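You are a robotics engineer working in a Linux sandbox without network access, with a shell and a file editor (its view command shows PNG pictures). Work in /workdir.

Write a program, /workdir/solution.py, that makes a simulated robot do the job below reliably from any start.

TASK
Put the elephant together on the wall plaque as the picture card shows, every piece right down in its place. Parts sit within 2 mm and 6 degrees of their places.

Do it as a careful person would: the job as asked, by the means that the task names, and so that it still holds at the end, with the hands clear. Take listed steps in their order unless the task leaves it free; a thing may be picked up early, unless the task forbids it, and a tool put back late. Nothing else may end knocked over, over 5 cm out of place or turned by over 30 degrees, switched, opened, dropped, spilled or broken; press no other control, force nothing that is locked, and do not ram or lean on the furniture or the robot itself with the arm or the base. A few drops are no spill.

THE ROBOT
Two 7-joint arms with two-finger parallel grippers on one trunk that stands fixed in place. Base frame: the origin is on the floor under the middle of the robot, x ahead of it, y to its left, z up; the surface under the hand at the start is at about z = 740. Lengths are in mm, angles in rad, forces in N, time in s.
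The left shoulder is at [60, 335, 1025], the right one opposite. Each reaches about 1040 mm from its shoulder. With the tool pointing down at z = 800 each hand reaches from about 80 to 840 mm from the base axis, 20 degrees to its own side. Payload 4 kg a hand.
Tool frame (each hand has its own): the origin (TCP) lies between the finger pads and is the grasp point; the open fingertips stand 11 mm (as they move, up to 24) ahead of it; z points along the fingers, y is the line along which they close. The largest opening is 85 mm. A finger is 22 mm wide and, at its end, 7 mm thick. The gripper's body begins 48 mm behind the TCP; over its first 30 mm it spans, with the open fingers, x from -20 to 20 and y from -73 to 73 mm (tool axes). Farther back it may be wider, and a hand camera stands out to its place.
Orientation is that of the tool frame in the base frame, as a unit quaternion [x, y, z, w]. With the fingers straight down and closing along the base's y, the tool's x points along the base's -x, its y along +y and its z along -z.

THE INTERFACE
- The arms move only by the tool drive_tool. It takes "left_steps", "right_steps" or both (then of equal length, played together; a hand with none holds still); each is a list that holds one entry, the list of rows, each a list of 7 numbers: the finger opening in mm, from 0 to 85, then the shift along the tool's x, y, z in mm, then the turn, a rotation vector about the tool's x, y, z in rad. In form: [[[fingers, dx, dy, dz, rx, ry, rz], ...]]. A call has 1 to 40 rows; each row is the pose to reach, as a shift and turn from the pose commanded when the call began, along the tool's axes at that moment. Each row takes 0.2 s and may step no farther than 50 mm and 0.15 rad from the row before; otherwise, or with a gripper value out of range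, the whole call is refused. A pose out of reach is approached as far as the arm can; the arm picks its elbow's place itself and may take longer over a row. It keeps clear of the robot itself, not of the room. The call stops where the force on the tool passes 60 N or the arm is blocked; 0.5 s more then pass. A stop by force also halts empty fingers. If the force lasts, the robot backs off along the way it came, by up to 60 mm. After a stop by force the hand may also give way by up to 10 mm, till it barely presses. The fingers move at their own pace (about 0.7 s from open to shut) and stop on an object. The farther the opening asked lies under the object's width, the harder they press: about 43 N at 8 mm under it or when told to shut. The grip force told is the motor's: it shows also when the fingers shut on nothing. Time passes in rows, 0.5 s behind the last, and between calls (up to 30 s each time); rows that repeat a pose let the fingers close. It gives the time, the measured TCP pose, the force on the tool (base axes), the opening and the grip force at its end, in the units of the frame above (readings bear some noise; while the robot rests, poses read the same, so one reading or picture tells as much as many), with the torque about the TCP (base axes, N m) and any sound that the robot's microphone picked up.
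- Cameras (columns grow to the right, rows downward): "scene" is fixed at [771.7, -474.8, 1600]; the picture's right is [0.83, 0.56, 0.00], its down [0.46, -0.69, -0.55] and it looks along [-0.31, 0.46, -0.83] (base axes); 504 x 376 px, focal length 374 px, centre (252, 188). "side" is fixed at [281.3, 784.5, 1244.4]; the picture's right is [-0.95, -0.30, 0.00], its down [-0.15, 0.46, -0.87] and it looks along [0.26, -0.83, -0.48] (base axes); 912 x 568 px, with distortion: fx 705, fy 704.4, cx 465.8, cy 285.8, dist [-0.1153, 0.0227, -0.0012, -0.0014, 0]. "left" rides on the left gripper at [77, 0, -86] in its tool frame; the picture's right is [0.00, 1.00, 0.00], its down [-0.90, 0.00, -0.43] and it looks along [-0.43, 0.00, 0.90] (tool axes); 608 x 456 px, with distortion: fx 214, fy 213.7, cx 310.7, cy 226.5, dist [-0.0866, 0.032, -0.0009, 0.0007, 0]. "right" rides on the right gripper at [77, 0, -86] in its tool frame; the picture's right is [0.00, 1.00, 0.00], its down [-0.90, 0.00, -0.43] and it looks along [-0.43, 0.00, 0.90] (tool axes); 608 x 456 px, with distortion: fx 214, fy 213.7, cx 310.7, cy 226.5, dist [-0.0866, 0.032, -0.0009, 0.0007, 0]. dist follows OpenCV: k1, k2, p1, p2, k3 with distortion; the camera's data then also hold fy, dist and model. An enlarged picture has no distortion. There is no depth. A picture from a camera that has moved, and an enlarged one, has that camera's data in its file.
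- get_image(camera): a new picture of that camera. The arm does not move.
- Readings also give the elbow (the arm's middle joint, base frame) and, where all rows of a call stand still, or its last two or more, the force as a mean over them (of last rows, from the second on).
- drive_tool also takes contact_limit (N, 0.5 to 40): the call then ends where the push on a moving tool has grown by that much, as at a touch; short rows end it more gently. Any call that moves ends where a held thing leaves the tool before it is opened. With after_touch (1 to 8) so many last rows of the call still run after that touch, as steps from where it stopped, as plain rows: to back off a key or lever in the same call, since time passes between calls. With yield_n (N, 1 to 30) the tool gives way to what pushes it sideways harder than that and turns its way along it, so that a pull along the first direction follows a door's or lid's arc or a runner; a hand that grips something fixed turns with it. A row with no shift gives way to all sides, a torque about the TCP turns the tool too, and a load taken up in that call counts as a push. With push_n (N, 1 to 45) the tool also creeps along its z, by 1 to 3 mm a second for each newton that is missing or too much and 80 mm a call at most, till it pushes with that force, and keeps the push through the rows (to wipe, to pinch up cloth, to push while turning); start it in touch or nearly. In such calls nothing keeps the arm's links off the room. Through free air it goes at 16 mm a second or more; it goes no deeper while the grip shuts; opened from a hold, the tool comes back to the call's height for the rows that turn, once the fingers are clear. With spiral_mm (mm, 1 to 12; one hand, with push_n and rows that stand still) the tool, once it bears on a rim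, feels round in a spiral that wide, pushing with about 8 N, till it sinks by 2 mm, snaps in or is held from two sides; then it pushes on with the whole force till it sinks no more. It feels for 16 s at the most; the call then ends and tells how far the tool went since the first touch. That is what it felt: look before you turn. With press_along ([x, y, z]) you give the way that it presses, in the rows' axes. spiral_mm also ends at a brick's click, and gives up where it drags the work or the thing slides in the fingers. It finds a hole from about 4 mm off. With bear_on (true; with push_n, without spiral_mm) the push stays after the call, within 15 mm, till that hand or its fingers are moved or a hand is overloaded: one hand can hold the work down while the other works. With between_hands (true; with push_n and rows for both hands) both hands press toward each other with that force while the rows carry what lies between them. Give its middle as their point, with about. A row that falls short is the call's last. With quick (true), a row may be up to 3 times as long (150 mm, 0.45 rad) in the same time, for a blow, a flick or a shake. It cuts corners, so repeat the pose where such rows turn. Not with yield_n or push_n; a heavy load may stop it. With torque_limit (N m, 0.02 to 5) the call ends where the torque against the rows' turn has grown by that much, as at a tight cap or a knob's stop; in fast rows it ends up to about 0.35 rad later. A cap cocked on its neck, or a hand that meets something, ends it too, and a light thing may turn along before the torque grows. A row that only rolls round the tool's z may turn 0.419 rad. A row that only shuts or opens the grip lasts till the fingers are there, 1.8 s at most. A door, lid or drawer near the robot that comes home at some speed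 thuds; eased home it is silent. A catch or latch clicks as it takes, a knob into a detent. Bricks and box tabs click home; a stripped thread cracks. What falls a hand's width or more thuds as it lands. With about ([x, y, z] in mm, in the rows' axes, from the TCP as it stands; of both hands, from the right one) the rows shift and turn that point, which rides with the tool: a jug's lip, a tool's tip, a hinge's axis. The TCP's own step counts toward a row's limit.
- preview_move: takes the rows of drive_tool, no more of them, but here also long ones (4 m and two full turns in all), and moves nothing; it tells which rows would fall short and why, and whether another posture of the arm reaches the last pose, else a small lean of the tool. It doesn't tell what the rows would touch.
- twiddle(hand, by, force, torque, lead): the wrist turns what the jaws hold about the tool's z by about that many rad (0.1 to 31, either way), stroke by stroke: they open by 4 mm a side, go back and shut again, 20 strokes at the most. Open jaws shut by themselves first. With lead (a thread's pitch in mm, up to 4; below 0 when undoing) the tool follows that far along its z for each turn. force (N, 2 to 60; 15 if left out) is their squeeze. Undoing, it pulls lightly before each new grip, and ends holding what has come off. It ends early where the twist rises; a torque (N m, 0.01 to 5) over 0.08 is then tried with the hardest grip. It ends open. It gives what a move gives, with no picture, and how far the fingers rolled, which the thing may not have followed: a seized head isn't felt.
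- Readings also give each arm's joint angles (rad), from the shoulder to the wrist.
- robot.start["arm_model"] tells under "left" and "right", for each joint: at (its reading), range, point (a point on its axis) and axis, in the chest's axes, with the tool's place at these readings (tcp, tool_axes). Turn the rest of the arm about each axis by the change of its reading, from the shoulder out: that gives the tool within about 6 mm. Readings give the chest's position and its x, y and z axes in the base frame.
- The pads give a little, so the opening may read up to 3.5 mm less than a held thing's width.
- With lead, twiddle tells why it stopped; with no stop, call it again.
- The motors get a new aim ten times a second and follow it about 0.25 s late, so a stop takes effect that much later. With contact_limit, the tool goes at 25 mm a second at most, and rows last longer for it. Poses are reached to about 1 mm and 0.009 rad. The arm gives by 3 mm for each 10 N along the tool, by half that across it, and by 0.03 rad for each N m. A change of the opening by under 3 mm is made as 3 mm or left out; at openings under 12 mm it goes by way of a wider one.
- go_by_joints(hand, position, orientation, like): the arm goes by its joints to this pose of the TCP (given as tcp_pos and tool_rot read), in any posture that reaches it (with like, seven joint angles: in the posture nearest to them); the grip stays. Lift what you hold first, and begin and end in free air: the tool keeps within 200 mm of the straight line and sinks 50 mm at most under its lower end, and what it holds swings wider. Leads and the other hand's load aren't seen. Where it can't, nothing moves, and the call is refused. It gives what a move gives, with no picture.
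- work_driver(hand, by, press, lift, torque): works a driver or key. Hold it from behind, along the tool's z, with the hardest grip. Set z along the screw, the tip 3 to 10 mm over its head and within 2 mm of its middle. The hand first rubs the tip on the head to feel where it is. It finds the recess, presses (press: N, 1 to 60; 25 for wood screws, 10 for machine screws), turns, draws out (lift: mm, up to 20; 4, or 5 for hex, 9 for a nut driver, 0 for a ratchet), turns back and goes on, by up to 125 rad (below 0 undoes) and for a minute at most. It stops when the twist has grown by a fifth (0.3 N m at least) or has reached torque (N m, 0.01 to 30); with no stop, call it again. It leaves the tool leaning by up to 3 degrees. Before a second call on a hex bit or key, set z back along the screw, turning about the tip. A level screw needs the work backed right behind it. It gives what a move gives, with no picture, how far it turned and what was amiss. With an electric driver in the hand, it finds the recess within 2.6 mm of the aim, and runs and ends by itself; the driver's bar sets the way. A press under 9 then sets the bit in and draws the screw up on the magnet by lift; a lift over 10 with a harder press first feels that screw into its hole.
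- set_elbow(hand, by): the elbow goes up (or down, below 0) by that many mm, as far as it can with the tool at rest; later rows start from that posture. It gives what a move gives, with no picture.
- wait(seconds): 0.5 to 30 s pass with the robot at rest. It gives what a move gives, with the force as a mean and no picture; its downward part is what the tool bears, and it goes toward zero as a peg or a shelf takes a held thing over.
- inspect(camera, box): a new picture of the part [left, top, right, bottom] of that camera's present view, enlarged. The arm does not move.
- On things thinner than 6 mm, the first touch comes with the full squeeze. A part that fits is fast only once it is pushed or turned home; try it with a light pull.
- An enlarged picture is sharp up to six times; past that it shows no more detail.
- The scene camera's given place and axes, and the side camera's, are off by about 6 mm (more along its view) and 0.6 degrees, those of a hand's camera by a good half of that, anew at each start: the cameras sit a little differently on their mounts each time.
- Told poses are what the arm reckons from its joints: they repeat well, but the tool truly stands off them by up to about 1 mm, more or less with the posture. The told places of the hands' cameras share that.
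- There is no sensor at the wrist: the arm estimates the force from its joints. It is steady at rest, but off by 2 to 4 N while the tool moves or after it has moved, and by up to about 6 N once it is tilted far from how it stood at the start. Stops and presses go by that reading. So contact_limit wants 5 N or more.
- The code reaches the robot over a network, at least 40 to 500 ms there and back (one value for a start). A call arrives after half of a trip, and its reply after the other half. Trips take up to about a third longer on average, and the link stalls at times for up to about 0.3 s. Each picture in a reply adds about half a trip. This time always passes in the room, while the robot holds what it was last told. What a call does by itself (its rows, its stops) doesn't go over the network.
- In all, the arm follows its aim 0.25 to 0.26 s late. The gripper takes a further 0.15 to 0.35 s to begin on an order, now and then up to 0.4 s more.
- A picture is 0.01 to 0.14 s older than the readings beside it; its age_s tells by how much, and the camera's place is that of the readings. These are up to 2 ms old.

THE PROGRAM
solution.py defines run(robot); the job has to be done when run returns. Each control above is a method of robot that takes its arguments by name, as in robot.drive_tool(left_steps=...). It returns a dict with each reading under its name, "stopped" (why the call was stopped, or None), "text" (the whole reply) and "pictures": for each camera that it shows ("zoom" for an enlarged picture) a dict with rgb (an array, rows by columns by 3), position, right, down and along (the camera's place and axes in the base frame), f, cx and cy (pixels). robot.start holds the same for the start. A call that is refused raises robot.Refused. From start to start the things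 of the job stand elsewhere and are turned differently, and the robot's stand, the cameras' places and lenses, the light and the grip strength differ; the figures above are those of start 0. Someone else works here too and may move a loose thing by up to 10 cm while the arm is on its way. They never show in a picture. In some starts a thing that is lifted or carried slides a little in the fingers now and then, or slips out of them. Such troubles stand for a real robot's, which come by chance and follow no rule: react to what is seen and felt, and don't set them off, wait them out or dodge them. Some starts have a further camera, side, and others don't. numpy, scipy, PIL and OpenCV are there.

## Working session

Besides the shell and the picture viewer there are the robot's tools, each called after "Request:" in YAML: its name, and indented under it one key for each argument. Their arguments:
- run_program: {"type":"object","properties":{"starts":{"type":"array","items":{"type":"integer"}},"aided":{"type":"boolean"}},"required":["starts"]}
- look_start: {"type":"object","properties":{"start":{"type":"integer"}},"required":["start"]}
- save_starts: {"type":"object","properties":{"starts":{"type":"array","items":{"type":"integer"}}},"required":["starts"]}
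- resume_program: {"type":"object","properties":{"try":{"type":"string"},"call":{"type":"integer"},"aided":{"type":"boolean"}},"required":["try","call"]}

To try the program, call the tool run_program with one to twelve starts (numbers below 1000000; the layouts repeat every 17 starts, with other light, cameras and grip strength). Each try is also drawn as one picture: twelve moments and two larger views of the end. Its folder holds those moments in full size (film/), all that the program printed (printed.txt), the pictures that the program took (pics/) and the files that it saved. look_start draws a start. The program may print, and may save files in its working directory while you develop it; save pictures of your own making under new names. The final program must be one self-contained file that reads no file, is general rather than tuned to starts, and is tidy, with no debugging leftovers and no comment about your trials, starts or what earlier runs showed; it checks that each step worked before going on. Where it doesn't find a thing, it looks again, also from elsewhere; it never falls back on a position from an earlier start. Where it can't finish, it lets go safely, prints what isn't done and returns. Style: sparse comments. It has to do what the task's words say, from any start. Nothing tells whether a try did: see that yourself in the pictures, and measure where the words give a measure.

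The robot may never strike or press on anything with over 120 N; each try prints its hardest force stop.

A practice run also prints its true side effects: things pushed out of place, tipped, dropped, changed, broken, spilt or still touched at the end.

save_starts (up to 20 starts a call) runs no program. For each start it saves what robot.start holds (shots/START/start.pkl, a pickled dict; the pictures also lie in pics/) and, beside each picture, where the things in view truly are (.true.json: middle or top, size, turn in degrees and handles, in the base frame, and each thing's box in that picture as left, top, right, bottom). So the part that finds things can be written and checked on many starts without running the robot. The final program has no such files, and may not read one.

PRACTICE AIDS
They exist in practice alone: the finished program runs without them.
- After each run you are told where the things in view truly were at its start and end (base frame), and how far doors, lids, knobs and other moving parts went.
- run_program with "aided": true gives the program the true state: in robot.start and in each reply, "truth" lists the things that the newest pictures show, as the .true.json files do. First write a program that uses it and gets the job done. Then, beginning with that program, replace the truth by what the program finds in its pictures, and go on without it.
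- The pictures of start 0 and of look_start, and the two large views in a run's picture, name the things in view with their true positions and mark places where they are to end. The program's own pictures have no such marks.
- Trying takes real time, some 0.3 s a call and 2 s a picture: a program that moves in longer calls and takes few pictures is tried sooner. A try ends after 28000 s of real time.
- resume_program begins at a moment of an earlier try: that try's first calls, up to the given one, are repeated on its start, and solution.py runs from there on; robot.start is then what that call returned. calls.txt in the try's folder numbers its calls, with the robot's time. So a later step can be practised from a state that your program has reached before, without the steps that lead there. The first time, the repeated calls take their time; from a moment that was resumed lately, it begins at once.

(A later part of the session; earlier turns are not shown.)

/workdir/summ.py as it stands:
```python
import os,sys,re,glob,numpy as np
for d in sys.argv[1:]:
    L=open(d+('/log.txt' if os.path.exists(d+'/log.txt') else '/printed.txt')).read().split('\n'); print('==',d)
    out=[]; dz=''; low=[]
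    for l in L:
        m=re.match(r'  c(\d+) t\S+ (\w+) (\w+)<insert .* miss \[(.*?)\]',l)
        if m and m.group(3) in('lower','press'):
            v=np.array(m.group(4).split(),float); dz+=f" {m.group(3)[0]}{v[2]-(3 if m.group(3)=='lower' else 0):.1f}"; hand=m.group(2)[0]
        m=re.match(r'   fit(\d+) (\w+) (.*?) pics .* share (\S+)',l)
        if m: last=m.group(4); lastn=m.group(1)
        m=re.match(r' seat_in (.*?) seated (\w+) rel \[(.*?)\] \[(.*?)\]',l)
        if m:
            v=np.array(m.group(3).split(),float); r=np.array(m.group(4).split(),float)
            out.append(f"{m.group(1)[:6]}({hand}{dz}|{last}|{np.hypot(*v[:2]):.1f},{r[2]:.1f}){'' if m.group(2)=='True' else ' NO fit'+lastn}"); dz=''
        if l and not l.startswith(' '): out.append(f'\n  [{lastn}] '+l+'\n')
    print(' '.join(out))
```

```bash
cd /workdir; python3 summ.py runs/023_* | cut -c1-420
```

```text
== runs/023_start17

  [98] tail: it slipped out of the fingers; looking again
 
  [519] tail: the fingers did not close on it; looking again
 tail(l l-3.4 l0.1|0.90|0.4,0.5) trunk(r l-3.8 l0.0|0.91|0.7,0.3) head(r l-3.2 l0.4|0.96|0.3,-0.1) body(l l-3.1 l0.4|0.99|0.3,-0.1) front (l l-2.4 l0.0|0.96|0.1,0.1) hind l(r l-3.2 l0.2|0.96|0.7,0.1) ear(l l-3.3 l0.2|0.89|0.9,0.2) saddle(r l-3.7 l0.1|0.93|1.1,-0.3) mirror(r l-3.4 l-0.1|1.00|0.9,-0.3) tail(r|0.97|0.6,0.2) trunk(r|0.93|0.6,0.2) front (r|0.99|0.2,-0.2) hind l(r|0.99|0.6,-0.0) ear(r|0.70|0.9,0.3) mirror(
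  [1128] The elephant is together.
 
  [1128] calls 439 pics 148 cpu 122.827498198

== runs/023_start19
tail(l l-2.7 l0.0|0.85|0.4,-0.0) trunk(l l-4.0 l0.1|0.88|0.4,0.5) head(l l-3.7 l2.5 p-3.0|0.96|0.5,0.1) body(l l-2.9 l0.3|1.00|0.4,0.2) front (l l-3.7 l0.1|0.98|0.8,-0.3) hind l(r l-2.7 l0.4|0.71|0.2,-0.1) ear(l l-3.1 l0.4|0.88|0.4,0.3) saddle(r l-2.6 l0.0|1.00|1.0,0.2) mirror(r l-2.9 l-0.3|0.97|1.0,0.2) tail(r|1.00|0.5,-0.5) trunk(r|0.92|0.3,0.1) front (r|0.88|0.8,-0.3) hind l(r|0.89|0.3,-0.2) ear(r|0.55|0.4,0.3) NO
  [394] The elephant is together.
 
  [394] calls 293 pics 103 cpu 30.479761294

== runs/023_start20

  [114] tail: it slipped out of the fingers; looking again
 tail(l l-3.0 l-3.5 l-1.3|0.98|0.6,0.8) trunk(r l-3.2 l0.5|0.93|0.4,0.5) head(r l-3.4 l0.2|0.93|0.4,0.2) body(l l-4.0 l0.5|1.00|0.4,0.3) front (l l-3.0 l0.3|0.99|0.3,-0.4) hind l(r l-3.4 l4.3 p-6.5|0.94|0.7,-0.0) ear(l l-2.6 l0.3|0.98|0.4,0.2) saddle(r l-4.3 l-0.2|0.99|1.1,0.5) mirror(r l-3.4 l0.2|1.00|1.0,0.5) tail(r|0.99|0.4,0.5) trunk(r|0.92|0.6,0.3) front (r|0.98|0.4,-0.3) hind l(r|0.89|0.3,-0.3) ear(r|0.56|0.4,0
  [426] The elephant is together.
 
  [426] calls 297 pics 107 cpu 34.815531915

== runs/023_start21
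tail(l l-2.5 l0.4|0.84|0.4,-0.1) 
  [143] trunk: it slipped out of the fingers; looking again
 trunk(l l-3.6 l0.3|0.89|0.2,0.4) head(l l-3.4 l0.7|0.98|0.3,-0.3) 
  [276] body: it slipped out of the fingers; looking again
 body(l l-2.9 l0.2|0.97|0.3,-0.2) front (l l-2.2 l0.2|0.97|0.2,-0.3) hind l(r l-2.6 l0.2|0.87|0.4,-0.2) ear(l l-3.8 l-0.2|0.98|0.4,-0.4) saddle(r l-2.2 l-0.1|0.85|0.2,-0.4) mirror(r l-3.0 l0.0|1.00|0.5,-0.4) tail(r|0.97|0.2,-0.5) trunk(r|0.94|0.3,0.3) front (r|0.98|0.2,-0.4) hind l(r|0.90|0.4,-0.1) ear(r|0.73|0.3,-0.3) mirror(r|1.00|0.4,-0.4) 
  [523] The elephant is together.
 
  [523] calls 311 pics 111 cpu 38.04171056

== runs/023_start22

  [106] tail: it slipped out of the fingers; looking again
 
  [508] tail: it slipped out of the fingers; looking again
 tail(l l-2.1 l0.6|0.97|0.3,0.2) 
  [646] trunk: it slipped out of the fingers; looking again
 trunk(r l-3.4 l0.6|0.91|0.4,0.3) 
  [776] head: it slipped out of the fingers; looking again
 head(r l-4.4 l0.3|0.92|0.2,-0.3) body(l l-2.9 l0.4|1.00|0.6,0.1) front (l l-2.8 l0.1|0.98|0.4,0.2) hind l(r l-2.7 l4.5 p-3.7|0.90|0.5,-0.3) ear(l l-3.4 l0.2|0.98|0.5,-0.2) saddle(r l-3.2 l0.0|0.99|1.1,-0.1) mirror(r l-3.8 l-0.7|0.97|1.6,-0.1) tail(r|0.98|0.3,0.0) trunk(r|0.85|0.4,-0.1) front (r|0.97|0.6,0.1) hind l(r|0.92|0.4,-0.3) ear(r|0.71|0.6,-0.5) mirror(r|1.00|1.4,-0.1) 
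  [1082] The elephant is together.
 
  [1082] calls 437 pics 142 cpu 105.124656681

== runs/023_start23
tail(l l-3.3 l0.0|1.00|0.6,0.3) trunk(r l-3.4 l0.6|0.94|0.4,0.3) head(l l-3.8 l0.2|0.98|0.5,-0.3) body(l l-3.3 l0.6|0.97|0.5,-0.2) front (l l-4.4 l0.1|0.98|0.2,0.5) hind l(r l-3.3 l0.0|0.88|0.3,-0.3) ear(l l-3.7 l0.4|0.97|0.6,-0.6) saddle(r l-1.8 l0.1|0.99|1.1,-0.2) mirror(r l-3.5 l-0.2|1.00|1.5,-0.2) tail(r|0.99|0.3,-0.2) trunk(r|0.92|0.4,0.2) front (r|0.85|0.1,0.6) hind l(r|0.92|0.2,-0.3) ear(r|0.69|0.7,-0.4) mirro
  [318] The elephant is together.
 
  [318] calls 265 pics 96 cpu 24.803026162

== runs/023_start24
tail(l l-3.5 l0.2|0.81|0.6,0.3) trunk(l l-2.6 l0.6|0.88|0.6,0.3) head(l l-2.9 l0.3|0.93|0.3,-0.2) body(l l-3.4 l0.4|0.97|0.4,0.3) front (l l-2.4 l0.3|0.99|0.4,0.2) hind l(r l-3.0 l0.1|0.96|0.2,-0.2) 
  [229] ear: it is not where it was; looking again
 
  [277] ear: it slipped out of the fingers; looking again
 ear(l l-4.2 l0.2|0.95|0.5,-0.9) saddle(r l-3.3 l0.1|0.96|0.6,0.4) mirror(r l-2.9 l-0.1|1.00|0.5,0.4) tail(r|0.97|0.7,-0.1) trunk(r|0.93|0.8,0.2) front (r|0.96|0.5,0.2) hind l(r|0.95|0.2,-0.0) ear(r|0.64|0.5,-0.9) mirror(r|1.00|0.6,0.4) 
  [443] The elephant is together.
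 
  [443] calls 306 pics 109 cpu 31.820061143

== runs/023_start25
tail(l l-3.5 l0.2|0.95|0.5,0.4) trunk(r l-3.5 l0.4|0.95|0.5,0.3) head(r l-3.6 l4.4 p-4.2|0.92|0.4,-0.1) body(l l-3.0 l0.7|0.99|0.5,0.1) front (l l-2.8 l0.2|0.99|0.3,-0.2) hind l(r l-3.5 l0.2|0.88|0.3,-0.1) ear(l l-3.3 l0.1|0.91|0.6,-0.4) saddle(r l-3.0 l0.0|0.99|0.5,0.1) mirror(r l-3.5 l0.0|0.98|0.9,0.1) tail(r|0.97|0.3,0.2) trunk(r|0.92|0.5,0.3) front (r|0.95|0.3,-0.3) hind l(r|0.90|0.4,-0.1) ear(r|0.61|0.5,-0.3) mi
  [388] The elephant is together.
 
  [388] calls 290 pics 100 cpu 28.096867605

== runs/023_start26
tail(l l-3.5 l0.1|0.83|0.5,0.1) trunk(r l-3.5 l0.4|0.91|0.4,0.1) 
  [152] head: it slipped out of the fingers; looking again
 head(r l-2.5 l0.4|0.93|0.2,-0.0) body(l l-2.9 l0.5|0.98|0.4,0.2) front (l l-3.9 l0.1|0.98|0.1,-0.1) hind l(r l-3.4 l1.4 p-0.6|0.92|0.3,-0.7) ear(l l-2.4 l0.2|0.82|0.4,0.0) saddle(r l-2.1 l0.0|0.99|0.7,0.2) mirror(r l-2.7 l-0.5|0.97|1.1,0.2) tail(r|0.97|0.5,-0.5) trunk(r|0.92|0.5,-0.0) front (r|0.97|0.1,-0.2) hind l(r|0.97|0.3,-0.8) ear(r|0.64|0.4,-0.4) mirror(r|1.00|1.0,0.2) 
  [434] The elephant is together.
 
  [434] calls 311 pics 108 cpu 34.960782664

== runs/023_start27
tail(l l-3.0 l0.2|0.82|0.2,-0.1) NO fit102 tail(l|0.99|0.5,0.2) trunk(r l-2.7 l0.4|0.92|0.4,0.0) head(r l-2.5 l0.5|0.94|0.6,-0.5) body(l l-3.1 l0.5|0.97|0.1,-0.1) front (l l-3.5 l0.1|0.98|0.3,0.1) hind l(r l-3.0 l0.1|0.94|0.2,-0.3) ear(l l-3.3 l0.2|0.90|0.2,-0.9) saddle(r l-3.0 l0.9 p-0.9|0.97|1.2,-0.1) mirror(r l-2.8 l-0.1|0.72|1.2,-0.1) tail(r|0.96|0.7,-0.3) trunk(r|0.93|0.3,-0.0) front (r|0.84|0.2,0.2) hind l(r|0.
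  [411] The elephant is together.
 
  [411] calls 281 pics 101 cpu 36.97260221
```

```bash
cd /workdir && for s in 17 22; do grep -E "^ plan|^[a-z].*again|^ spot_pieces tail|lower<put_aside|set_fingers<take" runs/023_start$s/log.txt | sed -E 's/ cpu.*//; s/ w[0-9.]+ j567.*\] o/ o/; s/ F\[.*//; s/ miss.*\] o/ o/' | uniq | cut -c1-130 | awk '/plan trunk/{exit} {print}' | grep -v "^ plan tail.*pitch 0" ; echo; done
```

```text
  c47 t110.4 left set_fingers<take n5  at [624.9 218.5 781.2] o5/13.2
tail: it slipped out of the fingers; looking again
 spot_pieces tail: [626.4 135.  764.3] yaw -135.1 tilt 62.8
 plan tail left cost 12.2 gcost 10 w 65.5 open 85 pitch 40 target [510. 211. 775.]
 spot_pieces tail: [626.8 134.9 764.5] yaw -135.1 tilt 62.9
 plan tail left cost 12.2 gcost 10 w 65.5 open 85 pitch 40 target [510. 211. 775.]
  c100 t265.9 left set_fingers<take n5  at [624.2 152.9 790.1] o56/56.8
tail: the fingers did not close on it; looking again
 spot_pieces tail: [628.  133.1 767.6] yaw -163.2 tilt 81.9
 plan tail left cost 4.1 gcost 2.0 w 17.0 open 39 pitch 90 target [496. 205. 777.]
 spot_pieces tail: [628.  133.2 766.7] yaw -160.3 tilt 80.6
 plan tail left cost 4.2 gcost 2.0 w 17.0 open 39 pitch 90 target [496. 205. 777.]
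  c128 t341.7 left set_fingers<take n5  at [626.4 136.9 797.1] o8/17.2
  c133 t351.4 left lower<put_aside n15 [7.0] at [495.8 204.7 774.4] o8/17.2
 spot_pieces tail: [512.  226.1 756.7] yaw 144.2 tilt 90.0
 plan tail left cost 5.2 gcost 2.0 w 17.0 open 39 pitch 90 target [496. 205. 777.]
  c149 t384.9 left set_fingers<take n5  at [516.  233.3 786.3] o8/16.7
  c154 t394.7 left lower<put_aside n15 [7.0] at [494.8 204.7 774.2] o8/16.7
  c165 t413.3 left set_fingers<take n5  at [499.  225.9 781.1] o5/14.1

  c48 t121.7 left set_fingers<take n5  at [652.2 220.3 781.2] o5/13.2
tail: it slipped out of the fingers; looking again
 spot_pieces tail: [612.   81.2 763.4] yaw -107.8 tilt 90.0
 plan tail right cost 8.1 gcost 6.4 w 17.0 open 39 pitch 90 target [ 552. -191.  776.]
 spot_pieces tail: [612.3  81.  763.9] yaw -107.7 tilt 90.0
 plan tail left cost 4.8 gcost 2.9 w 17.0 open 39 pitch 90 target [501. 214. 776.]
 spot_pieces tail: [611.8  80.8 763.6] yaw -107.7 tilt 90.0
 plan tail left cost 8.1 gcost 6.4 w 17.0 open 39 pitch 90 target [674. 256. 776.]
  c87 t225.8 left set_fingers<take n5  at [614.5  60.1 790.4] o8/17.3
  c92 t237.7 left lower<put_aside n15 [7.0] at [673.4 255.9 774.3] o8/17.3
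 spot_pieces tail: [671.9 287.4 756.3] yaw -46.1 tilt 90.0
 plan tail left cost 4.4 gcost 2.9 w 17.0 open 39 pitch 90 target [500. 217. 776.]
  c108 t275.7 left set_fingers<take n5  at [662.9 309.  783.1] o8/16.7
  c113 t287.1 left lower<put_aside n15 [7.0] at [499.9 217.4 774.1] o8/16.7
  c124 t307.4 left set_fingers<take n5  at [534.8 215.4 780.9] o5/14.0
tail: it slipped out of the fingers; looking again
  c145 t359.8 left set_fingers<take n5  at [523.5 223.1 780.3] o5/14.0
```

```bash
cd /workdir && ls && cat mk.sh && wc -l src/*
```

```text
b2.py
b3.py
b4.py
b5.py
b6.py
b7.py
brief.py
build1.py
build2.py
build3.py
build4.py
cal0.py
cal1.pkl
cal1.py
cal2.pkl
cal2.py
cal3.pkl
cal3.py
chk1.py
chk2.py
col.py
colstat.pkl
colstat.py
data.pkl
e10.py
e11.py
e12.py
e13.py
e14.py
e15.py
e16.py
e17.py
e18.py
e19.py
e20.py
e21.py
e22.py
e23.py
e5.py
e6.py
e7.py
e8.py
e9.py
ed.py
exp1.py
exp2.py
exp3.py
exp4.py
eye.py
grips.py
lib0.py
main.py
mk.sh
models1.pkl
off.py
ov.py
paint.pkl
pics
reg.pkl
runs
shares.py
sheet.py
shots
solution.py
src
src_bak1
src_bak2
src_bak3
src_bak4
start0
summ.py
t1.py
t10.py
t11.py
t12.py
t13.py
t14.py
t15.py
t16.py
t2.py
t3.py
t4.py
t5.py
t6.py
t7.py
t8.py
t9.py
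tplan.py
tseat.py
v
#!/bin/bash
# mk.sh [dev]: assemble main.py and solution.py
cd /workdir
python3 - "$@" <<'PY'
import sys,glob
s=''.join(open(f).read() for f in sorted(glob.glob('src/[a-y]_*.py'))).replace('@SHAPES@',open('src/shapes.txt').read())
s=s.rstrip()+'\n'
open('main.py','w').write(s)
if len(sys.argv)>1:
    if sys.argv[1]!='none': open('solution.py','w').write(s+'\n\n'+''.join(open(f'src/z_{a}.py').read() for a in sys.argv[1:]))
else: open('solution.py','w').write(s)
PY
  153 src/a_head.py
  215 src/b_models.py
  251 src/c_vision.py
  204 src/d_arm.py
  731 src/e_job.py
   76 src/shapes.txt
   89 src/z_dev.py
   36 src/z_drop.py
   39 src/z_drop2.py
   20 src/z_exp.py
 1814 total
```

```bash
cd /workdir && cat src/a_head.py src/b_models.py
```

```text
"""Put the elephant together on the wall plaque.

The hand cameras fit the known shapes of the plaque and the pieces to the pictures. Each piece
is gripped so that the fingers are free where it lies and where it goes, measured again in the
hand, lowered by touch and checked after it is let go. A piece that cannot go straight to its
place is first set down on the board. Poses are 4 x 4 matrices; lengths are in mm.
"""
import contextlib
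import functools
import itertools
import math
from collections import Counter, namedtuple

import cv2
import numpy as np
from scipy.ndimage import gaussian_filter1d, minimum_filter1d
from scipy.optimize import least_squares
from scipy.spatial.transform import Rotation

# Outlines and paint of the finished elephant: x,y from the middle of the plaque's face.
@SHAPES@
TABLE_Z = 740.0
PLAQUE_SIZE = np.array([250.0, 180.0])
BOARD_Z, BOARD_X, BOARD_Y = -12.0, (-340, 340), (-115, 215)  # from the plaque's face
BOARD_THICKNESS = 8.0
CARD_FOOT, CARD_SLOPE, CARD_MARGIN = 228.0, 1.73, 70.0
RIM_WIDTH, CHAMFER, PEG_HEIGHT = 2.2, 1.0, 10.5
DOT_RING = 13.5  # green dots round the socket of the boss
CARRY_HEIGHT = 33.0
LEAN = 1.03  # how far the hand can lean close over the board
SETTLING_ROWS = 3

CAMERA_AT = np.array([77.0, 0.0, -86.3])
CAMERA_AXES = np.array([[0, 1, 0], [-0.9026, 0, -0.4305], [-0.4305, 0, 0.9026]]).T
WRIST_LENGTH, WRIST_REACH = 309.5, 720.0
GOOD_FIT, SURE_FIT = 0.6, 0.87
ATTEMPTS, ROUNDS = 10, 3
UP = np.array([0.0, 0.0, 1.0])
RECTANGLE = np.array([(-1, -1), (1, -1), (1, 1), (-1, 1)]) / 2


# ---------------------------------------------------------------- geometry

def pose(at=(0, 0, 0), turn=(0, 0, 0)):
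    T = np.eye(4)
    T[:3, :3] = turn if np.ndim(turn) == 2 else cv2.Rodrigues(np.array(turn, float))[0]
    T[:3, 3] = at
    return T


def twist(T):
    return np.r_[T[:3, 3], Rotation.from_matrix(T[:3, :3]).as_rotvec()]


def apply(T, points):
    return np.asarray(points, float) @ T[:3, :3].T + T[:3, 3]


def lifted(T, height):
    return pose(height * UP) @ T


def tilt(T):
    return math.acos(np.clip(T[2, 2], -1, 1))


def unit(v):
    return v / np.maximum(np.linalg.norm(v, axis=-1, keepdims=True), 1e-9)


def at_height(xy, z):
    return np.column_stack([xy, np.broadcast_to(z, len(xy))])


def grid(xs, ys, zs):
    return np.array(list(itertools.product(xs, ys, zs)), float)


def points(name):
    return np.array([pair.split(",") for pair in SHAPES[name].split()], float)


def circle(centre, radius, count=48):
    angle = np.arange(count) * 2 * math.pi / count
    return np.add(centre, radius * np.c_[np.cos(angle), np.sin(angle)])


def patch(point, radius):
    return at_height(circle(point[:2], radius, 24), point[2])


def ring(polygon, spacing=1.0):
    """Evenly spaced points round a polygon, with their outward normals."""
    closed = np.vstack([polygon, polygon[:1]])
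    run = np.r_[0, np.cumsum(np.linalg.norm(np.diff(closed, axis=0), axis=1))]
    steps = np.linspace(0, run[-1], max(8, round(run[-1] / spacing)), endpoint=False)
    xy = np.c_[np.interp(steps, run, closed[:, 0]), np.interp(steps, run, closed[:, 1])]
    along = unit(np.roll(xy, -1, 0) - np.roll(xy, 1, 0))
    return xy, np.c_[along[:, 1], -along[:, 0]]


def depth_in(polygon, xy):
    contour = polygon.astype(np.float32)
    return np.array([cv2.pointPolygonTest(contour, (float(x), float(y)), True) for x, y in xy])


def fill(canvas, pixels, value=1):
    corners = np.round(np.clip(pixels, -2e4, 2e4) * 8).astype(np.int32)
    cv2.fillPoly(canvas, [corners], value, shift=3)


def lookup(canvas, pixels):
    column, row = np.round(pixels).astype(int).T
    return canvas[row.clip(0, canvas.shape[0] - 1), column.clip(0, canvas.shape[1] - 1)]


def tool_pose(at, yaw, lean=(0, 0, 0)):
    return pose(at, lean) @ pose(turn=yaw * UP) @ np.diag([-1.0, 1.0, -1.0, 1.0])


def yaw_and_lean(T):
    lean = unit(np.array([T[1, 2], -T[0, 2], 0])) * (math.pi - tilt(T))
    x = pose(turn=-lean)[:3, :3] @ T[:3, 0]
    return math.atan2(-x[1], -x[0]), lean


def fingertip(opening):
    """How far the fingertips stand ahead of the TCP; the linkage swings them."""
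    return math.sqrt(57.5 ** 2 - (opening / 2 - 5.5) ** 2) - 33


FINGER = np.vstack([grid(np.linspace(-half, half, 5), np.linspace(0.5, thick, 3), [-back])
                    for back, half, thick in ((0, 11, 7), (7, 11, 11), (18, 11, 15), (28, 14, 20),
                                              (38, 16, 24))])
HAND = np.vstack([at_height(circle((0, 0), 48, 12), -85), at_height(circle((0, 0), 50, 12), -250),
                  grid((55, 77, 100), (-24, 0, 24), (-72, -110)), grid([95], (-45, 45), [-185])])


def finger_points(opening, side):
    return (FINGER + [0, opening / 2, fingertip(opening)]) * [1, side, 1]


@functools.lru_cache(512)
def gripper_points(opening):
    finger = finger_points(opening, 1)
    knuckle = np.array([0, 73 - 23 * max(1 - opening / 85, 0) ** 1.5, -48])
    joints = [finger[-1] * (0, 1, 1), knuckle, knuckle - 10 * UP, (0, 48, -85)]
    links = np.vstack([np.linspace(a, b, 5)[1:] for a, b in zip(joints, joints[1:])])
    half = np.vstack([finger, grid((-20, 0, 20), (0, 18, 36), [-48]),
                      *(links + (x, 0, 0) for x in np.linspace(-20, 20, 5))])
    return np.vstack([half, half * (1, -1, 1), HAND])


# ---------------------------------------------------------------- the things

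# Points on boundaries of a thing's own colour: place, direction along and out, and the width of
# the mark that they belong to.
Edges = namedtuple("Edges", "at along out size")
Grasp = namedtuple("Grasp", "cost tool width")


def flat_edges(xy, normals, z, size):
    out = at_height(normals, 0)
    return Edges(at_height(xy, z), np.cross(UP, out), out, np.full(len(xy), float(size)))


def join(parts):
    return Edges(*map(np.concatenate, zip(*parts)))


def select(edges, keep):
    return Edges(*(field[keep] for field in edges))


class Piece:
    """A painted prism. Its frame is in the middle of its underside, with the plaque's axes.

    pinches are (x, y, closing direction in degrees, cost). The piece rests at z = floor and is
    guided by its recess, pegs or socket over the last `entry` mm.
    """

    def __init__(self, name, pinches, outline=None, colour="orange", height=17.0, floor=-6.0,
                 entry=6.0, base=None, paint=(), pegs=()):
        outline = points(name) if outline is None else outline
        moments = cv2.moments(outline.astype(np.float32))
        centre = np.array([moments["m10"], moments["m01"]]) / moments["m00"]
        self.name, self.colour, self.height = name, colour, height
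        self.entry, self.base = entry, base
        self.home = pose((*centre, floor))
        self.area = moments["m00"]
        self.outline, self.normals = ring(outline - centre)
        self.round = np.ptp(np.linalg.norm(self.outline, axis=1)) < 0.5
        self.tipping = math.atan2((self.outline @ circle((0, 0), 1).T).max(0).min(), height / 2)
        self.paint = [(kind, mark - centre) for kind, mark in paint]
        self.pegs = [circle(peg - centre, 2.5, 8) for peg in pegs]
        self.points = np.vstack([at_height(self.outline[::3], z) for z in (0, height)])
        self.middle = pose(UP * height / 2)
        self.marks = []
        for kind, mark in self.paint:
            xy, normals = ring(mark, 0.7 if self.round else 1.0)
            inner = depth_in(self.outline, xy) > 1.6
            if kind != "hole":
                size = min(cv2.minAreaRect(mark.astype(np.float32))[1])
                self.marks.append(flat_edges(xy[inner], -normals[inner], height, size))
        self.grasps = [grasp for pinch in pinches for grasp in self.grasps_at(*pinch)]
        self.grasps += self.face_grasps()
        self.pose, self.seated = None, False

    def centre(self, T=None):
        return ((self.pose if T is None else T) @ self.middle)[:3, 3]

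    def attitudes(self, upset):
        """Turns in which the piece may lie, each with the height of its middle over the support."""
        def angles(count):
            return np.arange(count) * 2 * math.pi / count

        leans = [(0, 0, 0)]
        if upset:
            leans += [(math.pi, 0, 0)] + [
                (lean * math.cos(way), lean * math.sin(way), 0)
                for lean in (0.35, 0.7, 1.15, math.pi / 2, 2.0)
                for way in angles(1 if self.round else 12)]
        for lean in leans:
            turn = pose(turn=lean)
            height = -apply(turn, self.points - self.middle[:3, 3])[:, 2].min()
            for yaw in angles(1 if self.round and abs(turn[2, 2]) > 0.99 else 24 if upset else 60):
                yield pose(turn=yaw * UP) @ turn, height

    def edges(self, eye):
        """Silhouette and paint edges as seen from a point in the piece's frame."""
        h, c, out = self.height, CHAMFER, at_height(self.normals, 0)
        corners = np.array([(-c, h), (0, h - c), (0, c), (-c, 0)])
        faces = unit(np.array([(0, 1), (1, 1), (1, 0), (1, -1), (0, -1.0)]))
        seen_from = at_height(((eye[:2] - self.outline) * self.normals).sum(1)[:, None], eye[2])
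        facing = seen_from @ faces.T > (corners[[0, 0, 1, 2, 3]] * faces).sum(1)
        parts = list(self.marks) if eye[2] > h + 0.3 * np.linalg.norm(eye[:2]) else []
        for k, (inset, z) in enumerate(corners):
            rim = flat_edges(self.outline + inset * self.normals, self.normals, z, np.inf)
            across, upward = faces[k] + faces[k + 1]
            rim = rim._replace(out=unit(across * out + upward * UP))
            parts.append(select(rim, facing[:, k] != facing[:, k + 1]))
        for i in np.flatnonzero(facing[:, 2] != np.roll(facing[:, 2], 1)):
            line = grid(self.outline[i, :1], self.outline[i, 1:], np.arange(2.5, h - 2, 1.5))
            parts.append(Edges(line, 0 * line + UP, 0 * line + out[i], np.full(len(line), np.inf)))
        edges = join(parts)
        if self.round:
            behind_mirror = unit(edges.at[:, :2]) @ unit(eye - h * UP)[:2] < -0.12
            return select(edges, ~behind_mirror | (edges.at[:, 2] < h - c))
        return edges

    def draw(self, canvas, view, T):
        eye = apply(np.linalg.inv(T), view.eye)
        low, high = (view.project(apply(T, at_height(self.outline, z))) for z in (0, self.height))
        facing = ((eye[:2] - self.outline) * self.normals).sum(1) > 0
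        cuts = np.flatnonzero(facing != np.roll(facing, 1))
        for first, last in zip(cuts, np.roll(cuts, -1)):
            wall = np.arange(first, first + (last - first) % len(low) + 1) % len(low)
            fill(canvas, np.vstack([low[wall], high[wall[::-1]]]))
        fill(canvas, low)
        fill(canvas, high)

    def labels(self, view, T, shape):
        """A picture of the piece: 1 for its own colour, 2 for yellow paint, 3 for other marks."""
        canvas = np.zeros(shape, np.uint8)
        self.draw(canvas, view, T)
        if apply(np.linalg.inv(T), view.eye)[2] > self.height:
            for kind, mark in self.paint:
                if np.ptp(mark[:, 0]) > 4:
                    fill(canvas, view.project(apply(T, at_height(mark, self.height))),
                         2 if kind == "yellow" else 3)
        return canvas

    def grasps_at(self, x, y, direction, cost):
        """Tool poses that close on the outline near a point; the steep ones can turn it over."""
        middle = pose((x - self.home[0, 3], y - self.home[1, 3], 0),
                      math.radians(direction - 90) * UP)
        along, across = ((self.outline - middle[:2, 3]) @ middle[:2, :2]).T
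        across = across[np.abs(along) <= 11]
        middle, width = middle @ pose((0, (across.min() + across.max()) / 2, 0)), np.ptp(across)
        free = self.entry + 2 if self.height > self.entry else 2
        deep = min(10, -along.min(), along.max())
        # Pitch, height of the fingertips' middle, how far they reach past the point, and cost.
        ways = [(0, free, 0, 0), (0, self.height - 5.5, 0, 1.5), (0.15, free + 1.1, 0, 1.5),
                (0.3, free + 2.8, 0, 3), (0.7, 10, 0, 6), (0.7, 11, -3, 7),
                (math.pi / 2, 12, deep - 2, 9), (math.pi / 2, 12, deep - 3.2, 10),
                (math.pi - 0.7, self.height - 10, 0, 6)]
        for (size, z, past, extra), yaw in itertools.product(ways, (0, math.pi)):
            for pitch in {size, -size}:
                tips = middle @ tool_pose(z * UP, yaw) @ pose(turn=(0, pitch, 0))
                yield Grasp(cost + extra, tips @ pose((past - fingertip(width - 1)) * UP), width)

    def face_grasps(self):
        """Tool poses that close on the two faces, for a piece that lies on its side."""
        ways = circle((0, 0), 1, 120)
        heights = (self.outline @ ways.T).max(0)
        stable = heights == minimum_filter1d(heights, 7, mode="wrap")
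        chosen = np.flatnonzero(stable | (np.arange(len(ways)) % 5 == 0))
        for k, side, aside in itertools.product(chosen, (UP, -UP), (0, -18, 18)):
            down = np.r_[ways[k], 0]
            axes = pose(self.middle[:3, 3], np.transpose([np.cross(side, down), side, down]))
            along, _, depth = (at_height(self.outline, 0) @ axes[:3, :3]).T
            top = depth[np.abs(along - aside) < 6].min(initial=np.inf)
            # The fingertips stay so high that the piece meets the board first when it is leant.
            high = min(14, heights[k] - 13 - top)
            for bite, extra in ((high, 0), (7, 3)):
                if bite > 3.5 and np.isfinite(top):
                    yield Grasp(2 + extra + 3.5 * (not stable[k]) + abs(aside) / 20,
                                axes @ pose((aside, 0, top + bite - fingertip(self.height))),
                                self.height)


def elephant():
    """The pieces in the order in which they go on; the slim ones need room for the fingers."""
    def dots(centres, radius, kind="mark"):
        return [(kind, circle(centre, radius, 24)) for centre in centres]

    def leg(side, pinches):
        return Piece(side + " leg", pinches, paint=[("yellow", points(side + " band")),
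                                                    *dots(points(side + " toes"), 2.8)])

    tail = Piece("tail", [(91, 4, 17, 0), (93, -6, 10, 0.5), (85, 16, 30, 1), (94, -14, 7, 2),
                          (89, 3.4, 107, 3), (89, 3.4, 110, 3)],
                 paint=[("mark", points("tuft"))])
    trunk = Piece("trunk", [(-102, 37, -10, 0), (-101, 44, -2, 1)])
    head = Piece("head", [(-49.3, 29, angle, 0) for angle in range(2, 180, 20)],
                 pegs=points("head pegs"), paint=[("yellow", points("cap")), ("mark", points("eye")),
                                                  *dots(points("cap dots"), 1.2)])
    body = Piece("body", [(23, 16, 90, 0), (34, 16, 90, 1), (10, 16, 91, 1)],
                 pegs=points("body pegs"))
    front = leg("front", [(-11, -40, -1, 0), (-11, -46, -1, 1), (-11, -39, 88, 2)])
    hind = leg("hind", [(65, -44, 20, 0), (67, -50, 19, 1), (63, -38, 100, 2)])
    on_pegs = dict(height=10.0, floor=11.0, entry=PEG_HEIGHT)
    ear = Piece("ear", [(-33.5, 28, 7, 0), (-33.5, 23, 2, 1), (-35, 25, 93, 3)], colour="red",
                paint=dots(points("ear dots"), 0.9) + dots(points("head pegs"), 2.9, "hole"),
                base=head, **on_pegs)
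    socket = (25.0, 13.0)
    cloth = Piece("saddle cloth", [(25, 21, 0, 0), (25, 13, 0, 1), (25, 29, 0, 1), (25, 19, 90, 3)],
                  paint=dots(circle(socket, DOT_RING, 18), 1.24) + dots([socket], 10.4, "hole")
                  + dots(points("body pegs"), 2.9, "hole"), colour="yellow", base=body, **on_pegs)
    boss = Piece("mirror boss", [(*socket, angle, 0) for angle in range(0, 180, 15)],
                 outline=circle(socket, 10), colour="green", height=19.0, floor=11.0, entry=10.0,
                 base=cloth, paint=dots([socket], 7.6))
    return [tail, trunk, head, body, front, hind, ear, cloth, boss]


class Plaque:
    """The plaque's face, known by its border, the rims of its recesses and two rows of dots."""
    name, colour = "plaque", "teal"
    outline, height, pegs, round = RECTANGLE * PLAQUE_SIZE, 0.0, (), False

    def __init__(self, pieces):
        recesses = [(p.outline + p.home[:2, 3] + RIM_WIDTH * p.normals, p.normals)
                    for p in pieces if p.base is None]
        not_teal = [rim for rim, _ in recesses] + [points("painted legs")]
        parts = [flat_edges(*ring(RECTANGLE * (PLAQUE_SIZE - 0.3), 4.0), 0, np.inf)]
        for rim, normals in recesses:
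            keep = np.all([depth_in(other, rim + 2 * normals) < 0 for other in not_teal], 0)
            parts.append(flat_edges(rim[keep][::2], -normals[keep][::2], 0, np.inf))
        for centre in itertools.product(np.linspace(-113, 113, 29), (-78, 78)):
            xy, normals = ring(circle(centre, 1.75), 1.5)
            parts.append(flat_edges(xy, -normals, 0, 3.5))
        self.all_edges = join(parts)
        self.pose = None

    def edges(self, eye):
        return self.all_edges
```

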